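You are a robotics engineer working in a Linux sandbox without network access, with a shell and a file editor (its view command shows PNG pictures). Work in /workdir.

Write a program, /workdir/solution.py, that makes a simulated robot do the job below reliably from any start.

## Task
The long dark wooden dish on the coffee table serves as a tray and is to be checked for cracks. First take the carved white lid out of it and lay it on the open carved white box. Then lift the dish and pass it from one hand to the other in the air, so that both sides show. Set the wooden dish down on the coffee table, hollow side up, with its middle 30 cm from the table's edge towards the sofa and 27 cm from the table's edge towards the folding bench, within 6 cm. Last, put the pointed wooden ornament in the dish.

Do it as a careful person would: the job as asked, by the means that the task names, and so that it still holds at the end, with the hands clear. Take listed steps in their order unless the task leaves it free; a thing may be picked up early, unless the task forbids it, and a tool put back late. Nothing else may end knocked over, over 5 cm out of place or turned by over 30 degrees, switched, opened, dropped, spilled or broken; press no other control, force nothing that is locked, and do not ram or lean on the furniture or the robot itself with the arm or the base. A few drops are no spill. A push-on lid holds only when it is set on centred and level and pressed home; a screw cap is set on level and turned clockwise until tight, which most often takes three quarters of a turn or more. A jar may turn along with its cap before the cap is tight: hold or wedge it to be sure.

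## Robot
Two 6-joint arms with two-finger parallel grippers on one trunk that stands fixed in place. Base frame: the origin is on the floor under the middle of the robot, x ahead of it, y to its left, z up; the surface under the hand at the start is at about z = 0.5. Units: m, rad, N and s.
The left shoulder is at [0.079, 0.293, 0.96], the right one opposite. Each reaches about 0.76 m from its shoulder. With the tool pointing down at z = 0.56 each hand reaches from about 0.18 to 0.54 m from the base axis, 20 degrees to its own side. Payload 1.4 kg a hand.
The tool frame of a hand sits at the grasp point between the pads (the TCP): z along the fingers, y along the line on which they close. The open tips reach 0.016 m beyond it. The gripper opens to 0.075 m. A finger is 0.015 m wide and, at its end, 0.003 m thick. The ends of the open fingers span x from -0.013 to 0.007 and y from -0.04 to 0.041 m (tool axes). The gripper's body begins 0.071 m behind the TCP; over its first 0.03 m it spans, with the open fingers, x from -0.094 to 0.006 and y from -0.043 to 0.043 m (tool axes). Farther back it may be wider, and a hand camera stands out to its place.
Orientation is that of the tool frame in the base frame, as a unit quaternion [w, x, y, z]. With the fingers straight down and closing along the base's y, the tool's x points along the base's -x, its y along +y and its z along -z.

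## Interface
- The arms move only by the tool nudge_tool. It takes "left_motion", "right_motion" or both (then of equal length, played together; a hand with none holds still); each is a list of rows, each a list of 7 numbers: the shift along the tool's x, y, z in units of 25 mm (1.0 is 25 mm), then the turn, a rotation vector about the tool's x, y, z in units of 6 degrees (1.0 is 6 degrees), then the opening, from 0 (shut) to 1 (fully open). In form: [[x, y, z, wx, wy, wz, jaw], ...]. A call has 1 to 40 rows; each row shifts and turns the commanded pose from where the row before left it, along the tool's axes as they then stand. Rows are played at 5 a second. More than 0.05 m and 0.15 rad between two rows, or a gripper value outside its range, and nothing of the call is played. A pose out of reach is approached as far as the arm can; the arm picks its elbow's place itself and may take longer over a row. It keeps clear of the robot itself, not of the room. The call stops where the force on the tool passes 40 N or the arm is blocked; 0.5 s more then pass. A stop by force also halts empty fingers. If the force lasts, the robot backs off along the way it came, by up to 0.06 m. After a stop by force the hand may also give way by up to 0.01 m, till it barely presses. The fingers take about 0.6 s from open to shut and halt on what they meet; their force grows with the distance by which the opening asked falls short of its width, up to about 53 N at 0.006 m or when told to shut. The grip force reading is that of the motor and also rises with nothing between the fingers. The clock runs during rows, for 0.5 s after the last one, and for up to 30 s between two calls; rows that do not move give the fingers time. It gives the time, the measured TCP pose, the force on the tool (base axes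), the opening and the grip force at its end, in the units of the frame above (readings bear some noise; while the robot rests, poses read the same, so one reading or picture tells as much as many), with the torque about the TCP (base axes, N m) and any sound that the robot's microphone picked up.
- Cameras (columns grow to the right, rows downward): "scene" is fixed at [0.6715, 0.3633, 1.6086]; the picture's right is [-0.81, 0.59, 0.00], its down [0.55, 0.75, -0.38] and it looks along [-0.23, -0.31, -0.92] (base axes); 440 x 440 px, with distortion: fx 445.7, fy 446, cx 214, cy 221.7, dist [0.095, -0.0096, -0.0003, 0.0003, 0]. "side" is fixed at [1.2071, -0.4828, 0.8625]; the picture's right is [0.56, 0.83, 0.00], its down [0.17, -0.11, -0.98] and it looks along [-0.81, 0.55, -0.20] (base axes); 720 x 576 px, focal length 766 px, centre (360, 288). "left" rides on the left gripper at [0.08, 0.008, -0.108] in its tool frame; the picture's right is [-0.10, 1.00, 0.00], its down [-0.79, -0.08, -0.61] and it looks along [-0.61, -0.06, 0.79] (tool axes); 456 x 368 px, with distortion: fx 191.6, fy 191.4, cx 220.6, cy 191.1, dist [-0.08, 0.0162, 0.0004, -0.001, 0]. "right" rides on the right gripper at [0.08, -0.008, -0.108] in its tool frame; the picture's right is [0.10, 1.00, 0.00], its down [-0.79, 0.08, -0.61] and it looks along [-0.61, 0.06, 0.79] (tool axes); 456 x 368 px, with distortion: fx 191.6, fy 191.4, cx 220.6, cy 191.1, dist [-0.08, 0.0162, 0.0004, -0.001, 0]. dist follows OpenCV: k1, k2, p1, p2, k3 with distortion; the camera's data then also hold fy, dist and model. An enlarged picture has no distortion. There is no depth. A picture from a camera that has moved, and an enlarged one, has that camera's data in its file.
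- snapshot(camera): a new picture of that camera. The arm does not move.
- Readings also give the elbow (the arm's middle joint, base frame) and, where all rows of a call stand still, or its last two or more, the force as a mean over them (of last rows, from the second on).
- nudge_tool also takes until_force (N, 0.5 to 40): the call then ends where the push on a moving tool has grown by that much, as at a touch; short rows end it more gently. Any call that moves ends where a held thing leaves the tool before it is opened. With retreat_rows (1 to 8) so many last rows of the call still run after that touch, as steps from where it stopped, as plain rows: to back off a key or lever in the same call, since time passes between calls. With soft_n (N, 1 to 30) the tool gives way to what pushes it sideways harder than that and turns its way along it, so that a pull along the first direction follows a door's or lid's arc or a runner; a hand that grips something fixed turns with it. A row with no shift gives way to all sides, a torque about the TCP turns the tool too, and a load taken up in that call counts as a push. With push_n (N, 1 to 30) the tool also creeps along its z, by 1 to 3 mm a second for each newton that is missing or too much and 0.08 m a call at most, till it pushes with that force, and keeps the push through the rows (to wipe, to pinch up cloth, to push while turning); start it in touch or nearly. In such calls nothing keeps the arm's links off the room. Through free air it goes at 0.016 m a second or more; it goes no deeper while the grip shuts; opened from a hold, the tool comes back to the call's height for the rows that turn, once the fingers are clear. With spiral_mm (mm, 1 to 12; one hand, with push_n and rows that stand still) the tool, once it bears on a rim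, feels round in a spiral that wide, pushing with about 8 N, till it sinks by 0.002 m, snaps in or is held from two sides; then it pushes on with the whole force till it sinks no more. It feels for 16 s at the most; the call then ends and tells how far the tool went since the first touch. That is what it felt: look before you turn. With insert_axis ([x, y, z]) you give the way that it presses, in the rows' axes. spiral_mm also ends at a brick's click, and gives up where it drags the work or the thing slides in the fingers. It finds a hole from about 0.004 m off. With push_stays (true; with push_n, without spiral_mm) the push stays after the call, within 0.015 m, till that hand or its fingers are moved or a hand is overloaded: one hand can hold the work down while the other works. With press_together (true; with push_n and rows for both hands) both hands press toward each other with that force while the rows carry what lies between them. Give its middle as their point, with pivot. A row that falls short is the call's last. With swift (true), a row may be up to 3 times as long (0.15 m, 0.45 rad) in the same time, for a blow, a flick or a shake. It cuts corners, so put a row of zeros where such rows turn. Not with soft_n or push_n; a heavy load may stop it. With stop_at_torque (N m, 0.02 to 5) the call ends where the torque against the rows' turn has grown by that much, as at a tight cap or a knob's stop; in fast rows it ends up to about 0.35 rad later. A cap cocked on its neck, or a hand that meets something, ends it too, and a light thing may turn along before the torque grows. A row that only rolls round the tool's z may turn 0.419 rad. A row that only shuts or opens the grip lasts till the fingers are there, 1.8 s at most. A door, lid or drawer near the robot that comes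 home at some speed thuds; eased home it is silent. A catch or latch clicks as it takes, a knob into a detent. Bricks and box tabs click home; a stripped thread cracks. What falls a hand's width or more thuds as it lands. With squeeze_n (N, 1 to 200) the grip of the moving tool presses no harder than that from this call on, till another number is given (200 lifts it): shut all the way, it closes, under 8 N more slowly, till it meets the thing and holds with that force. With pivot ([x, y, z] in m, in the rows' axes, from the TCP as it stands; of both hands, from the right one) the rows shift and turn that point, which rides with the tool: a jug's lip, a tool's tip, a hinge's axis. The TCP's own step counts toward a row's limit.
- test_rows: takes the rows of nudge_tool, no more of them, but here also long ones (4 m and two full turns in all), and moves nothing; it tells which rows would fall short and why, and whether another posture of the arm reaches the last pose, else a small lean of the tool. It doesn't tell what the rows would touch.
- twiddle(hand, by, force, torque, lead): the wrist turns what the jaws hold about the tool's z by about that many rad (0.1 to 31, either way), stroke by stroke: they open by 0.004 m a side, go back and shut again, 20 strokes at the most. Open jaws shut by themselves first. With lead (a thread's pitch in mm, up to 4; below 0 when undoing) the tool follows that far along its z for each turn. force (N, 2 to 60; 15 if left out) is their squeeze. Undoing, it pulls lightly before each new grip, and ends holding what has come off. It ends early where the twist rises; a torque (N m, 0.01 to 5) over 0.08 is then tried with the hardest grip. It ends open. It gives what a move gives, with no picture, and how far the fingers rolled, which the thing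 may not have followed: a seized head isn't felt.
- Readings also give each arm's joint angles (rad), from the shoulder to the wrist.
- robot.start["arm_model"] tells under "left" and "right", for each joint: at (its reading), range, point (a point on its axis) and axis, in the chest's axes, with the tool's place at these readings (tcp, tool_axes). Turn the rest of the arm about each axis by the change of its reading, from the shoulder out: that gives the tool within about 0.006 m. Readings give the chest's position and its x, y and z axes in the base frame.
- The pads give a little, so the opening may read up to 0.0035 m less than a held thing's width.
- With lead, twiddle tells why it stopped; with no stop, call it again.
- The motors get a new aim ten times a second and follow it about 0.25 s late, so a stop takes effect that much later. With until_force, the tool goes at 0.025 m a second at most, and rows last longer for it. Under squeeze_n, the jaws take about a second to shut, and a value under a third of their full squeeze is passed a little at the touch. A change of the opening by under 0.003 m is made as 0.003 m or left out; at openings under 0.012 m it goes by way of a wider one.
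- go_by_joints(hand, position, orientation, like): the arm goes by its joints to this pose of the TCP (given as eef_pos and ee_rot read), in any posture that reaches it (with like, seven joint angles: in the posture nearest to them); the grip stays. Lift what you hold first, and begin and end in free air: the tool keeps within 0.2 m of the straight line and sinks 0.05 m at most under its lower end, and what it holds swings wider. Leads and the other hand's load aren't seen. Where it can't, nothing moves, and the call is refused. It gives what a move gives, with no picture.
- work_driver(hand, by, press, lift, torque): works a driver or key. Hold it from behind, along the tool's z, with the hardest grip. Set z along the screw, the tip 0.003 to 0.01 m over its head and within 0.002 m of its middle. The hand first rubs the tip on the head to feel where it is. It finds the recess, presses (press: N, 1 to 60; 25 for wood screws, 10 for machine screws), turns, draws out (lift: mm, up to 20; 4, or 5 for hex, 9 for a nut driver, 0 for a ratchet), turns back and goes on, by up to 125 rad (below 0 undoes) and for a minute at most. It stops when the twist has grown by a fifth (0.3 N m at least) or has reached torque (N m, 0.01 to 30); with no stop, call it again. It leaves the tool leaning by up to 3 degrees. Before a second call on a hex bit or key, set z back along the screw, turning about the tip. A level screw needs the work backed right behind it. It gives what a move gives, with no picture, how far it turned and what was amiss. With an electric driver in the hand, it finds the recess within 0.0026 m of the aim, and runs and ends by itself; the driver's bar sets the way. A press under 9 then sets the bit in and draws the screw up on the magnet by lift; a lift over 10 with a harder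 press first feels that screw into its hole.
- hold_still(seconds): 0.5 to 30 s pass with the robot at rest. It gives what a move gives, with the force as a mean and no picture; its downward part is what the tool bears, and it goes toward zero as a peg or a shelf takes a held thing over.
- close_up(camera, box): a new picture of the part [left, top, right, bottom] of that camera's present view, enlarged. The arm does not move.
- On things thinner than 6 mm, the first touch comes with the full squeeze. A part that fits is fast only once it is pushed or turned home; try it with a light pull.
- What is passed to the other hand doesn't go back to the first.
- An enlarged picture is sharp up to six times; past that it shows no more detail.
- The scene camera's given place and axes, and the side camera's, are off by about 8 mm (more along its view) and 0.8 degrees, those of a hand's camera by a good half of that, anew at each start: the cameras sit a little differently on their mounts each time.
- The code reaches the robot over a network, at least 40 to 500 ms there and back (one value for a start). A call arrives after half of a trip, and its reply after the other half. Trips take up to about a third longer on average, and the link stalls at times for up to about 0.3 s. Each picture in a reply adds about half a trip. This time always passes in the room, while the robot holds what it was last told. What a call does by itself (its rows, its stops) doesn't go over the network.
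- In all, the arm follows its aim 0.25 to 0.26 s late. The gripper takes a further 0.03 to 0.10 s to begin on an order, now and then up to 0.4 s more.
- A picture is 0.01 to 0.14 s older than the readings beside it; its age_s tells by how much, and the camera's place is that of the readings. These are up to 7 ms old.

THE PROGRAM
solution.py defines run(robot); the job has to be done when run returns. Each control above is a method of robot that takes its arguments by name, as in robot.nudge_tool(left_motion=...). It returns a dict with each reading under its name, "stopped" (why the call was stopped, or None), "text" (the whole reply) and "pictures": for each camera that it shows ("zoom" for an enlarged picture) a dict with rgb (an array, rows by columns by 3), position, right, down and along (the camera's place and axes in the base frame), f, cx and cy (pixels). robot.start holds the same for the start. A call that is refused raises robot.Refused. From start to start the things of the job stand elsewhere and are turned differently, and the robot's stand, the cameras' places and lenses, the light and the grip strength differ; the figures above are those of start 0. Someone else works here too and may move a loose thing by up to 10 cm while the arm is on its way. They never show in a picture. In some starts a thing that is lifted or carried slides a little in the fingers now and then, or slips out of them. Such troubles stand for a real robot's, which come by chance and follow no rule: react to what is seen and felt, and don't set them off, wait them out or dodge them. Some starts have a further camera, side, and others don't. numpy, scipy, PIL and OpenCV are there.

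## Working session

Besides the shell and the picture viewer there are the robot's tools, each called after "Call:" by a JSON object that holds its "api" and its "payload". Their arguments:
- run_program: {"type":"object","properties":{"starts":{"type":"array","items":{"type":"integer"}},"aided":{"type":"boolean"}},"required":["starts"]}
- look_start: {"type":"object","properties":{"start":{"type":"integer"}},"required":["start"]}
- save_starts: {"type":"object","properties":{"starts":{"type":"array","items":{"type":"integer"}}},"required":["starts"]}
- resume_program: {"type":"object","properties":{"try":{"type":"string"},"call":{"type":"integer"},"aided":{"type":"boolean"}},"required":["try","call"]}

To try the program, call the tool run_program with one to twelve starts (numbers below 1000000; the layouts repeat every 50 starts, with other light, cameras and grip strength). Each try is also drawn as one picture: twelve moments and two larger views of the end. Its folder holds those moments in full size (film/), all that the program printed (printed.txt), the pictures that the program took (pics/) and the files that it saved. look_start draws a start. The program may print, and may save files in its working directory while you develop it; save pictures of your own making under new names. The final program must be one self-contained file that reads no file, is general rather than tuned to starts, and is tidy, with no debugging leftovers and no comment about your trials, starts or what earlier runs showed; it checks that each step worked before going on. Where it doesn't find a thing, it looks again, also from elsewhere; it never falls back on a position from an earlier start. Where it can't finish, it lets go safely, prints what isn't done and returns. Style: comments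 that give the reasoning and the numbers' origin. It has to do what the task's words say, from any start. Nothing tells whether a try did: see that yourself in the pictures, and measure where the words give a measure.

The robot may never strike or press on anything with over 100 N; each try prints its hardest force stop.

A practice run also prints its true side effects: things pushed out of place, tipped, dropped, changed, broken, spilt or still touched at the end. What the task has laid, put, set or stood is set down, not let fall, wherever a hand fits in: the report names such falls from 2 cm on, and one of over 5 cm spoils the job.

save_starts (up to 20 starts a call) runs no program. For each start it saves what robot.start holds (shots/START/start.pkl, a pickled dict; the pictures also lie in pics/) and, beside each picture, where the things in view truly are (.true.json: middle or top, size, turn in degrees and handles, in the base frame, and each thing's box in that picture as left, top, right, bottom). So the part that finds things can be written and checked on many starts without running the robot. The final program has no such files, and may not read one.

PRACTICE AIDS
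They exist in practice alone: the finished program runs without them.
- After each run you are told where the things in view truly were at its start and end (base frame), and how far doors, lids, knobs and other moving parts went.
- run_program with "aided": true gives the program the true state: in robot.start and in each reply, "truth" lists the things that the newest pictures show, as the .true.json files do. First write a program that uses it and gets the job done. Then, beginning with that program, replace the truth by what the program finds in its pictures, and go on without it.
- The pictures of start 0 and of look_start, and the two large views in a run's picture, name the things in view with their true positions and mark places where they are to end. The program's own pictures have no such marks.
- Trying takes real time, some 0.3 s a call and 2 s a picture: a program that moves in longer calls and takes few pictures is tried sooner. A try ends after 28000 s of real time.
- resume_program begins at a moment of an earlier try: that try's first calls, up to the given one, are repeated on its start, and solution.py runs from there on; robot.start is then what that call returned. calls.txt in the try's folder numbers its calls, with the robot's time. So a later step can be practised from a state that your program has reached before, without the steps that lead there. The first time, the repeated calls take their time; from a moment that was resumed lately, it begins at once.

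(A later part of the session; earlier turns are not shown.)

```bash
cd /workdir && d=$(ls -d runs/* | tail -1); echo $d; grep -v "  lid\|  candle\|  dish\|room box\|^  \|lower\|plan score\|travel" $d/dbg.txt | cut -c1-200
```

```text
runs/047_start202
[4] right fingers [-3.  -2.8  1.8  0.3  0.4 -0.1] 0.92
[5] left fingers [-2.9  1.8  0.6 -0.2 -0.4  0.1] 0.83
[6] table [419.8 189.9 476.    0.    0.   -2.1] 0.82
[10]   ornament [481.7 157.6 516.2 -79.6 -49.6  50.1] [0.45 0.48 0.51 0.44 0.48] 0.93
[10] STEP put_ornament
[10] drag left [387.2 209.5 547.7  24.2 178.4   0. ] [0.0586 0.0811 0.    ]
[13] left sees ornament [ 1.6 -0.4  0.1] [  3.8 -11.8   4.2] 0.57
[13]    offset [-2.8 15.5 -5.4] skew [ 1.7 -0.   0.1]
[24] press [ 394.5  214.3  547.   -24.3 -177.9   -2.8] [-6.2, 2.8, 20.6]
[25] drawn [447.4 285.7 517.2  23.5 176.3  -2.8] [-6.2, -0.3, 6.0]
[33]   ornament [ 493.5  188.2  547.3 -125.8   16.8  112.6] [0.78 0.42 0.43 0.81 0.9 ] 0.97
[33] STEP put_ornament
[33] SETBACK the ornament lies out of reach
[37]   ornament [ 493.6  188.1  546.6 -125.3   16.8  113.1] [0.79 0.43 0.41 0.81 0.9 ] 0.97
[37] STEP put_ornament
[37] SETBACK the ornament lies out of reach
[41]   ornament [ 493.6  188.2  546.5 -125.3   16.7  113.1] [0.81 0.43 0.38 0.83 0.89] 0.97
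[41] STEP put_ornament
[41] SETBACK the ornament lies out of reach
[45]   ornament [ 495.6  187.4  536.4 -118.9   15.7  118.9] [0.81 0.39 0.38 0.96 0.91] 0.97
[45] STEP put_ornament
[45] drag left [ 476.9  195.1  588.5  110.3 -142.3   -0. ] [0.0132 0.1394 0.    ]
[48] left sees ornament [ 2.   3.  -2.3] [  7.3 -13.4 -13.2] 0.90
[48]    offset [-16.8  18.   11.1] skew [ 3.4  1.1 -2.3]
[59] press [ 489.7  188.8  591.9 -110.3  141.9   -3.1] [-7.1, 1.5, 13.4]
[60] drawn [ 467.2  336.9  561.6  109.  -140.6   -3.2] [-1.5, -1.0, 1.0]
[63] Traceback (most recent call last):
KeyError: 'enough'

[63] end time [388.0]
```

```bash
cd /workdir && wc -l src/*.py && cat t25.py
```

```text
  105 src/p1_geometry.py
  193 src/p2_shapes.py
  327 src/p3_vision.py
   75 src/p4_linkage.py
  175 src/p5_arm.py
  209 src/p6_room.py
  260 src/p7_hands.py
  452 src/p8_job.py
 1796 total
# offline: Room.search on the recorded scene pictures of each survey of a run
import pickle,sys,time,glob
src=''.join(open(f).read() for f in sorted(glob.glob('src/p*.py')))
exec(src); exec(open('z_debug.py').read().split('class Recorder')[0]); DBG['dir']='v'
OUT=[]
def say(*a): OUT.append(' '.join(map(str,a)))
def show(*a): pass
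class FakeLink:
    def __init__(s,L): s.pics=[(k.get('box'),list(r['pictures'].values())[0]) for n,k,r in L]
    def picture(s,cam,box=None):
        if box is None: return View.of([p for b,p in s.pics if b is None][-1])
        b,p=min([(b,p) for b,p in s.pics if b is not None],key=lambda bp:np.abs(np.subtract(bp[0],box)).sum())
        return View.of(p)
def surveys(d):
    L=pickle.load(open(d+'/rec.pkl','rb'))[1:]; out=[]; cur=[]
    for l in L+[('x',{},{})]:
        if l[1].get('camera')=='scene' and (cur or l[0]=='snapshot'): cur.append(l)
        elif cur: out.append(cur); cur=[]
    return out
def one(d):
    S=surveys(d); cam=FixedCamera(FakeLink(S[0])); room=Room(); room.table=cam.find_table(); res=[]
    for s in (S[0],S[-1]):
        cam.link=FakeLink(s); OUT.clear(); room.search(cam.look,list(SHAPES))
        T=room.things.get('ornament')
        res.append(f"{(T[:3,3]*1000).round()} {heading(T):.0f} lean {lean(T):.0f} "+' '.join(o.split(']')[1]+']' for o in OUT if o.startswith('  ornament')))
    return d[5:]+' '+' | '.join(res)
if __name__=='__main__':
    from multiprocessing import Pool
    cv2.setNumThreads(1)
    with Pool(2) as p: print('\n'.join(p.map(one,sorted(sum((glob.glob(a) for a in sys.argv[1:]),[])))))
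```

```bash
cd /workdir && cat src/p1*.py src/p2*.py src/p3*.py
```

```text
from contextlib import suppress
from functools import lru_cache
from itertools import product

import cv2
import numpy as np
from scipy.ndimage import gaussian_filter1d, map_coordinates
from scipy.spatial import cKDTree
from scipy.spatial.transform import Rotation

# --------------------------------------------------------------------------------------
# Geometry. Poses are 4 x 4 matrices; lengths in m, angles in degrees unless said.
# --------------------------------------------------------------------------------------

X, Y, Z = np.eye(3)
DOWN = np.diag([-1.0, 1.0, -1.0])  # fingers straight down, closing along the base's y


def unit(v):
    v = np.asarray(v, float)
    return v / np.maximum(np.linalg.norm(v, axis=-1, keepdims=True), 1e-12)


def from_rotvec(v):
    return cv2.Rodrigues(np.asarray(v, float))[0]


def to_rotvec(R):
    return Rotation.from_matrix(R).as_rotvec()


def turn(axis, degrees):
    return from_rotvec(unit(axis) * np.radians(degrees))


def pose(p=(0, 0, 0), R=None):
    T = np.eye(4)
    T[:3, 3] = p
    if R is not None:
        T[:3, :3] = R
    return T


def inv(T):
    return pose(-T[:3, :3].T @ T[:3, 3], T[:3, :3].T)


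def apply(T, points):
    return np.asarray(points, float) @ T[:3, :3].T + T[:3, 3]


def shifted(T, by):
    return pose(by) @ T


def raised(T, by):
    return shifted(T, by * Z)


def backed(T, by):
    """A tool pose drawn back along its fingers."""
    return T @ pose((0, 0, -by))


def about(point, R):
    """The motion that turns by R about a point."""
    return pose(point - R @ point, R)


def between(A, B, share):
    """The pose a share of the way from A to B, going straight and turning evenly."""
    swing = to_rotvec(A[:3, :3].T @ B[:3, :3])
    return pose(A[:3, 3] + share * (B[:3, 3] - A[:3, 3]), A[:3, :3] @ from_rotvec(share * swing))


def apart(A, B):
    """Distance and angle between two poses."""
    angle = np.linalg.norm(to_rotvec(A[:3, :3].T @ B[:3, :3]))
    return np.linalg.norm(A[:3, 3] - B[:3, 3]), np.degrees(angle)


def axes_from(z, y):
    """The rotation with this z axis whose y axis is nearest to the given one."""
    z = unit(z)
    x = unit(np.cross(y, z))
    return np.column_stack([x, np.cross(z, x), z])


def heading(T):
    return np.degrees(np.arctan2(T[1, 0], T[0, 0]))


def lean(T):
    """Angle between a pose's z axis and the vertical."""
    return np.degrees(np.arccos(np.clip(T[2, 2], -1, 1)))


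def outside_block(points, half_x, half_y, low, high):
    """How far points are from a block about the z axis; below 0 they are inside."""
    beyond = np.abs(points - (low + high) / 2 * Z) - (half_x, half_y, (high - low) / 2)
    return np.linalg.norm(np.maximum(beyond, 0), axis=1) + np.minimum(beyond.max(axis=1), 0)


def on_table(x, y, z, yaw=0.0):
    return pose((x, y, z), turn(Z, yaw))


# --------------------------------------------------------------------------------------
# Shapes. All dimensions were measured in enlarged pictures from several sides. Each
# shape's frame has its origin in the middle of its foot, z up and x along its length.
# --------------------------------------------------------------------------------------

def whiteness(rgb):
    """The carved stone is the only thing on the table that gives back much blue."""
    return np.log(rgb[..., 2] + 12)


def greyness(rgb):
    """Grey fingers against brown carpet or wood, however they are lit."""
    return np.log((rgb[..., 2] + 10) / (rgb[..., 0] + 10))


def darkness(rgb):
    """The dish lacks the brown of table, carpet and sofa; a white gleam on it counts half."""
    return -np.log(np.maximum(rgb[..., 0] - 0.5 * rgb[..., 2], 0) + 10)


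def hue_and_paleness(rgb):
    """Worked out in linear light, where a white gleam adds to all colours alike and so
    leaves the hue as it is. The table's hue is about 0.07, the ornament's 0.14."""
    red, green, blue = np.moveaxis((cv2.GaussianBlur(rgb, (0, 0), 0.8) / 255) ** 2.2, -1, 0)
    hue = (green - 0.17 * red - 0.83 * blue) / (np.maximum(red - blue, 0) + 0.25 * red + 0.004)
    return np.clip(hue, 0, 0.3), np.minimum(blue / (red + 0.002), 0.6)


def woodiness(rgb):
    """The table top is a redder and deeper brown than the carpet."""
    hue, paleness = hue_and_paleness(rgb)
    return -hue - 0.5 * paleness


def yellowness(rgb):
    """The ornament's wood is yellower than the table and deeper in colour than the carpet."""
    hue, paleness = hue_and_paleness(rgb)
    coloured = np.clip((0.5 - paleness) / 0.15, 0, 1)  # the hue of a grey is only noise
    return hue * coloured - 0.5 * np.clip(paleness - 0.13, 0, 0.3)


def lightness(rgb):
    return np.log(rgb[..., 1] + 12)


class Shape:
    """A mesh with points along its edges. `feature` is a picture quantity that is higher on
    the thing than around it, typically by `step`. If that is faint, a step of lightness
    counts as well, up or down, by the factor `shading`."""

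    def __init__(self, lofts, spacing, feature=None, step=0.0, shading=0.0):
        self.feature, self.step, self.shading, self.spacing = feature, step, shading, spacing
        self.corners, self.faces, self._edges = np.zeros((0, 3)), [], []
        for rings in lofts:
            self._add_loft(np.asarray(rings, float))
        self.middle = (self.corners.min(axis=0) + self.corners.max(axis=0)) / 2
        self.radius = np.linalg.norm(self.corners - self.middle, axis=1).max()
        self._spread_points()

    def _add_loft(self, rings):
        """A closed body through rings with equally many corners."""
        index = len(self.corners) + np.arange(rings[..., 0].size).reshape(rings.shape[:2])
        self.corners = np.vstack([self.corners, rings.reshape(-1, 3)])
        faces = [index[0, ::-1], index[-1]]
        for a, b in zip(index, index[1:]):
            faces += list(np.column_stack([a, np.roll(a, -1), np.roll(b, -1), b]))
        self.faces += faces
        beside = {}
        for face in faces:
            ring = self.corners[face]
            normal = unit(np.cross(ring, np.roll(ring, -1, axis=0)).sum(axis=0))
            for ends in zip(face, np.roll(face, -1)):
                beside.setdefault(tuple(sorted(ends)), []).append(normal)
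        self._edges += [(*self.corners[list(ends)], *normals, np.zeros(3))
                        for ends, normals in beside.items()]

    def marked(self, polygons):
        """Add lines on an upward face that are darker on their left: openings, if anticlockwise."""
        for ring in polygons:
            self._edges += [(a, b, Z, Z, unit(np.cross(Z, b - a)))
                            for a, b in zip(ring, np.roll(ring, -1, axis=0))]
        self._spread_points()
        return self

    def _spread_points(self):
        rows = []
        for a, b, *rest in self._edges:
            n = max(1, round(np.linalg.norm(b - a) / self.spacing))
            rows += [(a + (b - a) * (k + 0.5) / n, unit(b - a), *rest) for k in range(n)]
        self.points, self.tangents, self.face_a, self.face_b, self.falls = np.swapaxes(rows, 0, 1)


def rectangle(half_x, half_y, z, x=0.0):
    return np.array([(x + a * half_x, b * half_y, z) for a, b in ((1, 1), (-1, 1), (-1, -1), (1, -1))])


def block(half_x, half_y, low, high, x=0.0):
    return [rectangle(half_x, half_y, low, x), rectangle(half_x, half_y, high, x)]


def diamonds(near, widest, far, half, first):
    one = np.array([(near, 0, 0), (widest, -half, 0), (far, 0, 0), (widest, half, 0)])
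    return [apply(on_table(0, 0, LID_HIGH, first + 45 * k), one) for k in range(8)]


LID_HALF, LID_HIGH, LID_PLUG = 0.034, 0.007, 0.002  # a plate with a shallow plug under it
LID_IN_DISH = 0.033  # height of the plate's underside over the table
LID = Shape([block(LID_HALF, LID_HALF, 0, LID_HIGH)], 0.004, whiteness, 0.35).marked(
    diamonds(0.0045, 0.013, 0.021, 0.0038, 0) + diamonds(0.0205, 0.026, 0.031, 0.0038, 22.5))

BOX_HALF, BOX_HIGH = 0.0335, 0.025
BOX_FOOT = 0.029  # it stands on a stack of coasters this high
# Its 4 mm rim catches the light, so it is brighter than the walls on either side.
BOX = Shape([block(BOX_HALF, BOX_HALF, 0, BOX_HIGH)], 0.004, whiteness, 0.3).marked(
    [rectangle(0.0295, 0.0295, BOX_HIGH), rectangle(BOX_HALF, BOX_HALF, BOX_HIGH)[::-1]])

DISH_HALF, DISH_WALL, DISH_HOLLOW = 0.2165, 0.005, 0.012


def dish_half_width(x):
    return 0.062 - 0.035 * np.abs(x / DISH_HALF) ** 2.5


def dish_surface(x, y):
    """Height of the hollow side: the rim rises to both ends, each section is a parabola."""
    rim = 0.0364 + 0.057 * np.abs(x / DISH_HALF) ** 1.77
    return rim - DISH_HOLLOW * (1 - (y / dish_half_width(x)) ** 2)


def dish_section(x):
    y = dish_half_width(x) * np.linspace(-1, 1, 7)
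    top = np.column_stack([np.full(7, x), y, dish_surface(x, y)])
    return np.vstack([top, top[::-1] * (1, 0.98, 1) - DISH_WALL * Z])


DISH = Shape([[dish_section(x) for x in np.linspace(-DISH_HALF, DISH_HALF, 25)]]
             + [block(0.006, 0.037, 0, 0.022, x) for x in (-0.05, 0.05)], 0.008, darkness, 0.4)

ORNAMENT_HALF = 0.015  # half its thickness, along y
ORNAMENT_PROFILE = [(-0.036, 0), (0.029, 0), (0.0325, 0.0385), (0.0357, 0.0626), (0.036, 0.0865),
                    (0.0256, 0.1135), (0.012, 0.133), (0.0024, 0.142), (-0.0058, 0.1335),
                    (-0.0086, 0.115), (-0.015, 0.104), (-0.026, 0.0895), (-0.0252, 0.0616),
                    (-0.0272, 0.0376)]
ORNAMENT = Shape([[[(x, y, z) for x, z in ORNAMENT_PROFILE]
                   for y in (-ORNAMENT_HALF, ORNAMENT_HALF)]], 0.004, yellowness, 0.035, 4.0)
MIRRORED = about(0.006 * X, turn(Z, 180))  # so turned, its belly and point fill the same room


def oval(half_x, half_y, z, n):
    return [(half_x * np.cos(a), half_y * np.sin(a), z) for a in np.arange(n) * 2 * np.pi / n]


CANDLE_RADIUS, CANDLE_HIGH = 0.05, 0.143
CANDLE = Shape([[oval(r, r, z, 20) for r, z in ((0.045, 0.005), (0.047, 0.075), (0.04, 0.14))]],
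               0.008, whiteness, 0.4)

TABLE_Z = 0.5
TABLE_HALF = (0.30, 0.47)  # an ellipse, its long axis across the robot's front
TABLE = Shape([[oval(*TABLE_HALF, z, 90) for z in (-0.018, -0.01)]], 0.02, woodiness, 0.05)

JAW = 0.075  # the full opening
# A finger's sections in the tool's frame: z, back and front x, then inner and outer y
# counted from the pad. It is a triangular plate with a rib on its outside.
FINGER = np.array([
    (0.016, -0.0012, 0.006, 0.0, 0.0025),
    (0.010, -0.0083, 0.006, 0.0, 0.0033),
    (0.000, -0.0166, 0.006, 0.0, 0.0053),
    (-0.012, -0.0262, 0.006, 0.0005, 0.0074),
    (-0.030, -0.0413, 0.006, 0.0012, 0.0155),
    (-0.050, -0.058, 0.006, 0.002, 0.025)])


def finger_lofts(gap, sections=FINGER):
    return [[[(x, side * (gap / 2 + y), z) for x, y in
              ((back, inner), (front, inner), (front, outer), (back, inner + 0.001))]
             for z, back, front, inner, outer in sections] for side in (-1, 1)]


def gripper_shape(gap):
    """All of a hand that its own camera sees."""
    return Shape(finger_lofts(gap) + [block(0.052, gap / 2 + 0.032, -0.1, -0.048, -0.044)], 1.0)


@lru_cache(maxsize=None)
def hand_points(gap):
    """Points over a hand: fingers, their bases, the body, its barrel, and the camera."""
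    barrel = [np.add(oval(0.03, 0.03, z, 8), (-0.044, 0, 0)) for z in (-0.195, -0.08)]
    shape = Shape(finger_lofts(gap) + [block(0.05, gap / 2 + 0.032, -0.06, -0.046, -0.041),
                                       block(0.05, 0.043, -0.101, -0.06, -0.044), barrel,
                                       block(0.012, 0.021, -0.128, -0.105, 0.084)], 0.03)
    return np.vstack([shape.corners, shape.points])


# --------------------------------------------------------------------------------------
# Vision: the known shapes are matched to the edges in a picture.
# --------------------------------------------------------------------------------------

class View:
    """A picture without distortion, with its camera's pose."""

    def __init__(self, rgb, camera, K, valid=None):
        self.rgb, self.camera, self.K = rgb, camera, K
        self.valid = np.ones(rgb.shape[:2], np.uint8) if valid is None else valid
        self.eye = camera[:3, 3]
        self._features = {}

    @staticmethod
    def of(picture):
        axes = np.column_stack([picture["right"], picture["down"], picture["along"]])
        camera = pose(picture["position"], Rotation.from_matrix(axes).as_matrix())
        K = np.array([[picture["f"], 0, picture["cx"]],
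                      [0, picture.get("fy", picture["f"]), picture["cy"]], [0, 0, 1]])
        rgb, valid = np.asarray(picture["rgb"], np.uint8), None
        if picture.get("dist") is not None:
            dist = np.asarray(picture["dist"], float)
            valid = cv2.undistort(np.full(rgb.shape[:2], 255, np.uint8), K, dist) // 255
            rgb = cv2.undistort(rgb, K, dist)
        return View(rgb.astype(np.float32), camera, K, valid)

    def placed(self, camera):
        return View(self.rgb, camera, self.K, self.valid)

    def depth(self, points):
        return (np.asarray(points) - self.eye) @ self.camera[:3, 2]

    def project(self, points):
        v = (np.asarray(points) - self.eye) @ self.camera[:3, :3] @ self.K.T
        return v[..., :2] / np.maximum(v[..., 2:], 1e-3)

    def ray(self, uv):
        return unit(self.camera[:3, :3] @ np.linalg.solve(self.K, [uv[0], uv[1], 1.0]))

    def at_height(self, uv, z):
        ray = self.ray(uv)
        return self.eye + ray * (z - self.eye[2]) / ray[2]

    def feature(self, kind):
        if kind not in self._features:
            self._features[kind] = kind(self.rgb).astype(np.float32)
        return self._features[kind]

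    def cover(self, shape, T):
        """The pixels that a shape at pose T covers."""
        mask = np.zeros(self.valid.shape, np.uint8)
        corners = apply(T, shape.corners)
        ahead = self.depth(corners) > 0.01
        uv = np.round(np.clip(self.project(corners), -4000, 4000) * 16).astype(np.int32)
        for face in shape.faces:
            if ahead[face].all():
                cv2.fillPoly(mask, [uv[face]], 1, shift=4)
        return mask

    def hide(self, shape, T, margin=3):
        """Leave out what lies behind a shape, and a margin of so many pixels."""
        grown = cv2.dilate(self.cover(shape, T), np.ones((2 * margin + 1,) * 2, np.uint8))
        self.valid = self.valid * (1 - grown)

    def aimed(self, point, half, pixel, axes=None):
        """The same view through a camera turned to these axes, `pixel` metres a pixel at
        `point`. Looking straight down, a level thing looks alike wherever it stands."""
        if axes is None:
            axes = axes_from(point - self.eye, self.camera[:3, 1])
        v = (point - self.eye) @ axes
        f, n = v[2] / pixel, int(half / pixel)
        K = np.array([[f, 0, n - f * v[0] / v[2]], [0, f, n - f * v[1] / v[2]], [0, 0, 1]])
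        H = self.K @ self.camera[:3, :3].T @ axes @ np.linalg.inv(K)
        shrink = pixel * self.K[0, 0] / max(self.depth(point), 0.05)
        rgb = cv2.GaussianBlur(self.rgb, (0, 0), 0.4 * shrink) if shrink > 1.3 else self.rgb
        size, flags = (2 * n + 1,) * 2, cv2.INTER_LINEAR | cv2.WARP_INVERSE_MAP
        valid = cv2.warpPerspective(self.valid * 255, H, size, flags=flags) // 255
        rows, cols = np.indices(size)
        valid *= H[2, 0] * cols + H[2, 1] * rows + H[2, 2] > 0
        rgb = cv2.warpPerspective(rgb, H, size, flags=flags, borderMode=cv2.BORDER_REPLICATE)
        return View(rgb, pose(self.eye, axes), K, valid)


def frame_on(view, point, half):
    """The box of pixels, shaped like the picture, that shows `half` m round a point."""
    size = np.array(view.valid.shape[::-1])
    share = np.clip(2 * half * view.K[0, 0] / max(view.depth(point), 0.05) / size.min(), 1 / 6, 1)
    corner = np.clip(view.project(point) - share * size / 2, 0, size * (1 - share))
    return [int(v) for v in (*corner, *(corner + share * size))]


def sample(image, uv):
    return map_coordinates(image, [uv[..., 1], uv[..., 0]], order=0, cval=0)


def outline(view, shape, T):
    """The shape's edge points that show in a view: their places in the shape's frame,
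    their pixels, and the picture's direction in which the shape's feature falls."""
    to_eye = unit(apply(inv(T), view.eye) - shape.points)
    a, b = np.sum(to_eye * shape.face_a, axis=1), np.sum(to_eye * shape.face_b, axis=1)
    marked = shape.falls.any(axis=1)
    # The contour runs where a face turned to the eye meets one turned away.
    chosen = np.where(marked, a > 0.1, a * b < 0)
    own, marked = shape.points[chosen], marked[chosen]
    points = apply(T, own)
    uv = view.project(points)
    along = unit(view.project(apply(T, own + 1e-4 * shape.tangents[chosen])) - uv)
    normal = np.column_stack([-along[:, 1], along[:, 0]])
    mask = view.cover(shape, T).astype(float)
    side = sample(mask, uv - 1.8 * normal) - sample(mask, uv + 1.8 * normal)
    falls = view.project(apply(T, own + 1e-4 * shape.falls[chosen])) - uv
    side = np.where(marked, np.sign(np.sum(falls * normal, axis=1)), side)
    keep = (side != 0) & (view.depth(points) > 0.03)
    keep &= (sample(view.valid, uv + 2 * normal) > 0) & (sample(view.valid, uv - 2 * normal) > 0)
    return own[keep], uv[keep], (normal * side[:, None])[keep]


def find_steps(view, shape, uv, normal, span):
    """Along each normal, the offset (px) of the best step, and its height; 1 is the usual."""
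    offsets = np.arange(-span - 2, span + 2.1, 0.5)
    along = np.column_stack([normal[:, 1], -normal[:, 0]])
    lines = uv[:, None] + offsets[None, :, None] * normal[:, None]

    def drop(kind):
        profile = np.mean([map_coordinates(view.feature(kind), (lines + a * along[:, None]).T[::-1],
                                           order=1, mode="nearest").T for a in (-2, -1, 0, 1, 2)], axis=0)
        # 6 turns the slope of a step blurred over about 3 px back into the step's height.
        return -6 * gaussian_filter1d(profile, 1.6, axis=1, order=1) * sample(view.valid, lines)

    slope = drop(shape.feature) / shape.step
    if shape.shading:
        slope = np.hypot(np.maximum(slope, 0), shape.shading * drop(lightness))
    liked = np.sqrt(np.maximum(slope, 0)) * np.exp(-0.5 * (offsets / (1.2 * span)) ** 2)
    liked[:, 1:-1] *= (slope[:, 1:-1] >= slope[:, :-2]) & (slope[:, 1:-1] >= slope[:, 2:])
    best = np.argmax(liked[:, 2:-2], axis=1) + 2
    rows = np.arange(len(uv))
    before, peak, after = slope[rows, best - 1], slope[rows, best], slope[rows, best + 1]
    fraction = np.clip(0.5 * (before - after) / np.minimum(before - 2 * peak + after, -1e-9), -1, 1)
    return offsets[best] + 0.5 * fraction, peak * (liked[rows, best] > 0)


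class Fit:
    """A fitted pose, the share of the visible edge points that met an edge, and a merit
    that is less by 0.05 for a pose three times as far off its prior as is usual."""

    def __init__(self, T, share=0.0, strain=0.0):
        self.T, self.share, self.merit = T, share, share - 0.005 * strain


def fit(views, shape, T, spread, pivot=None, spans=(6, 4, 2.5, 2), prior=None):
    """Refine pose T. `spread` is how far it may be off the prior pose (m along, then degrees
    about, the base axes through the pivot); that holds what the picture leaves open."""
    prior = T if prior is None else prior
    pivot = prior[:3, 3] if pivot is None else pivot
    stiffness = 1 / np.r_[spread[:3], np.radians(spread[3:])] ** 2
    share = strayed = 0
    for span in spans:
        seen = []
        for view in views:
            points, uv, normal = outline(view, shape, T)
            if len(points):
                offset, height = find_steps(view, shape, uv, normal, span)
                weight = np.clip(height - 0.3, 0, 1)
                seen.append((view, points, uv + offset[:, None] * normal, normal, weight))
        count = sum(len(s[1]) for s in seen)
        if count < 8:
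            return Fit(T)
        for _ in range(4):
            errors, slopes, weights = [], [], []
            for view, points, target, normal, weight in seen:
                world = apply(T, points)
                uv = view.project(world)
                moves = [np.broadcast_to(a, world.shape) for a in (X, Y, Z)]
                moves += [np.cross(a, world - pivot) for a in (X, Y, Z)]
                slopes.append(np.column_stack([np.sum((view.project(world + 1e-5 * m) - uv) * normal,
                                                      axis=1) / 1e-5 for m in moves]))
                errors.append(np.sum((target - uv) * normal, axis=1))
                weights.append(weight)
            error, J, weight = np.concatenate(errors), np.vstack(slopes), np.concatenate(weights)
            share = np.mean(weight * np.exp(-0.5 * (error / 1.3) ** 2))
            # Neighbouring points err alike, so all of them count as 60 readings of 1 px at most.
            weight = weight / (1 + (error / (0.35 * span)) ** 2) * min(1, 60 / count)
            motion = T @ inv(prior)
            strayed = np.r_[apply(motion, pivot) - pivot, to_rotvec(motion[:3, :3])]
            step = np.linalg.solve(J.T @ (J * weight[:, None]) + np.diag(stiffness),
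                                   J.T @ (error * weight) - stiffness * strayed)
            T = shifted(about(pivot, from_rotvec(step[3:])) @ T, step[:3])
    return Fit(T, share, stiffness @ strayed ** 2)


def peaks(score, count, radius):
    """The highest places (value, column, row) of a map, at least `radius` px apart."""
    score, found = score.copy(), []
    for _ in range(count):
        _, value, _, place = cv2.minMaxLoc(score)
        found.append((value, *place))
        cv2.circle(score, place, radius, -9.0, -1)
    return found


def falling(image):
    """The way in which an image falls. Only the direction counts, once a step is about 1 high."""
    image = cv2.GaussianBlur(image, (0, 0), 1.1)
    fall = -np.dstack([cv2.Sobel(image, cv2.CV_32F, 1, 0), cv2.Sobel(image, cv2.CV_32F, 0, 1)]) / 8
    return fall / (np.linalg.norm(fall, axis=2, keepdims=True) + 1 / 3)


def doubled(v):
    """Vectors with their angles doubled, which makes opposite ones alike."""
    x, y = v[..., 0], v[..., 1]
    return np.stack([x * x - y * y, 2 * x * y], axis=-1) / (np.hypot(x, y)[..., None] + 1e-6)


def sweep(view, shape, poses, reach, spaced=0.005, level=True):
    """Slide each pose's outline over the view by up to `reach` px. Returns scores and poses
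    of matches `spaced` m apart: moved level to the match, or else across the view."""
    fall = falling(view.feature(shape.feature) / shape.step)
    if shape.shading:
        fall = np.dstack([fall, doubled(falling(view.feature(lightness) * shape.shading))])
    valid = cv2.erode(view.valid, np.ones((3, 3), np.uint8)).astype(np.float32)
    fall, valid = (cv2.copyMakeBorder(a, *(reach,) * 4, cv2.BORDER_CONSTANT)
                   for a in (fall * valid[..., None], valid))
    whole = View(view.rgb, view.camera, view.K)
    found = []
    for T in poses:
        _, uv, normal = outline(whole, shape, T)
        if len(uv) < 8:
            continue
        uv = np.round(uv).astype(int)
        (left, top), (right, bottom) = uv.min(axis=0), uv.max(axis=0)
        template = np.zeros((bottom - top + 1, right - left + 1, fall.shape[2]), np.float32)
        ways = np.hstack([normal, doubled(normal)]) if shape.shading else normal
        np.add.at(template, (uv[:, 1] - top, uv[:, 0] - left), ways / len(uv))
        window = np.s_[top:bottom + 2 * reach + 1, left:right + 2 * reach + 1]
        score = cv2.matchTemplate(fall[window], template, cv2.TM_CCORR)
        # A match that is partly hidden is judged by the part that shows, down to a half.
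        shown = cv2.matchTemplate(valid[window], np.linalg.norm(template[..., :2], axis=2), cv2.TM_CCORR)
        middle = apply(T, shape.middle)
        radius = int(spaced * view.K[0, 0] / view.depth(middle)) + 1
        for value, col, row in peaks(score / np.maximum(shown, 0.5), 3, radius):
            there = view.project(middle) + (col - reach, row - reach)
            if level:
                place = view.at_height(there, middle[2])
            else:
                place = view.eye + view.ray(there) * np.linalg.norm(middle - view.eye)
            found.append((value, shifted(T, place - middle)))
    return found


def distinct(matches, keep, spaced=(0.005, 8)):
    """The poses of the best few matches that differ by so many m or degrees."""
    best = []
    for _, T in sorted(matches, key=lambda match: -match[0]):
        if len(best) < keep and all(np.any(np.greater(apart(T, other), spaced)) for other in best):
            best.append(T)
    return best


def best_fit(view, shape, poses, spread, **options):
    fits = [fit([view], shape, T, spread, **options) for T in poses]
    return max(fits, key=lambda f: f.merit, default=Fit(np.eye(4)))


def spun(T, step, full):
    """T turned about the vertical in steps, up to the angle at which the shape repeats."""
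    return [about(T[:3, 3], turn(Z, a)) @ T for a in np.arange(0, full, step)]


def tilts(angle):
    """No turn, and turns by an angle towards six sides."""
    return [np.eye(3)] + [turn(turn(Z, side) @ X, angle) for side in range(0, 360, 60)]


def within_table(table, points, margin=0.0):
    own = apply(inv(table), points)
    return np.hypot(own[..., 0] / (TABLE_HALF[0] + margin), own[..., 1] / (TABLE_HALF[1] + margin)) < 1


# How far a thing that stands on the table may be off its guess in the fixed camera's
# view: anywhere along the table, but level to the camera's own error of 0.8 degrees.
STANDING = (0.03, 0.03, 0.004, 0.8, 0.8, 20)


def find_table(view):
    guess = on_table(0.45, 0.1, TABLE_Z)  # only the middle of a search 0.4 m each way
    plan = view.aimed(guess[:3, 3], 0.9, 0.008, DOWN)
    poses = distinct(sweep(plan, TABLE, [guess @ pose(R=turn(Z, a)) for a in range(-24, 25, 4)], 50), 3)
    return best_fit(view, TABLE, poses, (0.05, 0.05, 0.012, 0.5, 0.5, 10), spans=(8, 5, 3, 2))


def candidates(view, table, shape, T, step, full, pixel, keep=3):
    """Likely places on the table for a shape that lies like T, turned any way. A tall thing
    looks different from place to place, so the top is searched in six tiles."""
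    matches, reach = [], 0.18
    for x, y in product((-0.15, 0.15), (-0.31, 0, 0.31)):
        there = shifted(T, np.r_[apply(table, (x, y, 0))[:2] - T[:2, 3], 0])
        if view.depth(there[:3, 3]) > 0.1 and view.eye[2] > there[2, 3] + 0.15:
            plan = view.aimed(apply(there, shape.middle), reach + 1.5 * shape.radius, pixel, DOWN)
            matches += sweep(plan, shape, spun(there, step, full), int(reach / pixel), 0.05)
    matches = [match for match in matches if within_table(table, match[1][:3, 3], 0.02)]
    return distinct(matches, keep, (0.05, 360))


def seen_on(view, shape, T, kind):
    """A feature's values in all pixels that a shape covers."""
    return view.feature(kind)[view.cover(shape, T) * view.valid > 0]


def yellow_spots(view, table, usual, keep=4):
    """Places over the table that are yellower than usual, the clearest first."""
    middle, pixel = table[:3, 3] + 0.06 * Z, 0.004
    plan = view.aimed(middle, TABLE_HALF[1] + 0.05, pixel, DOWN)
    excess = np.clip(plan.feature(yellowness) - usual, 0, 0.08) * plan.cover(TABLE, table) * plan.valid
    score = cv2.GaussianBlur(excess, (0, 0), 2.5) - cv2.GaussianBlur(excess, (0, 0), 12)
    return [plan.at_height((col, row), middle[2]) for _, col, row in peaks(score, keep, 18)]


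def settle_on(view, shape, poses, reach, pixel, spread, keep=4, level=True, **options):
    """Sweep these poses by `reach` m in a coarse view, then fit the best ones."""
    middle = apply(poses[0], shape.middle)
    coarse = view.aimed(middle, shape.radius * 1.3 + reach, pixel)
    spaced = max(0.005, min(reach / 3, shape.radius / 15))  # a long outline matches all along its length
    poses = distinct(sweep(coarse, shape, poses, int(reach / pixel), spaced, level), keep, (spaced, 8))
    poses += [options["prior"]] if "prior" in options else []
    return best_fit(view, shape, poses, spread, **options)
```

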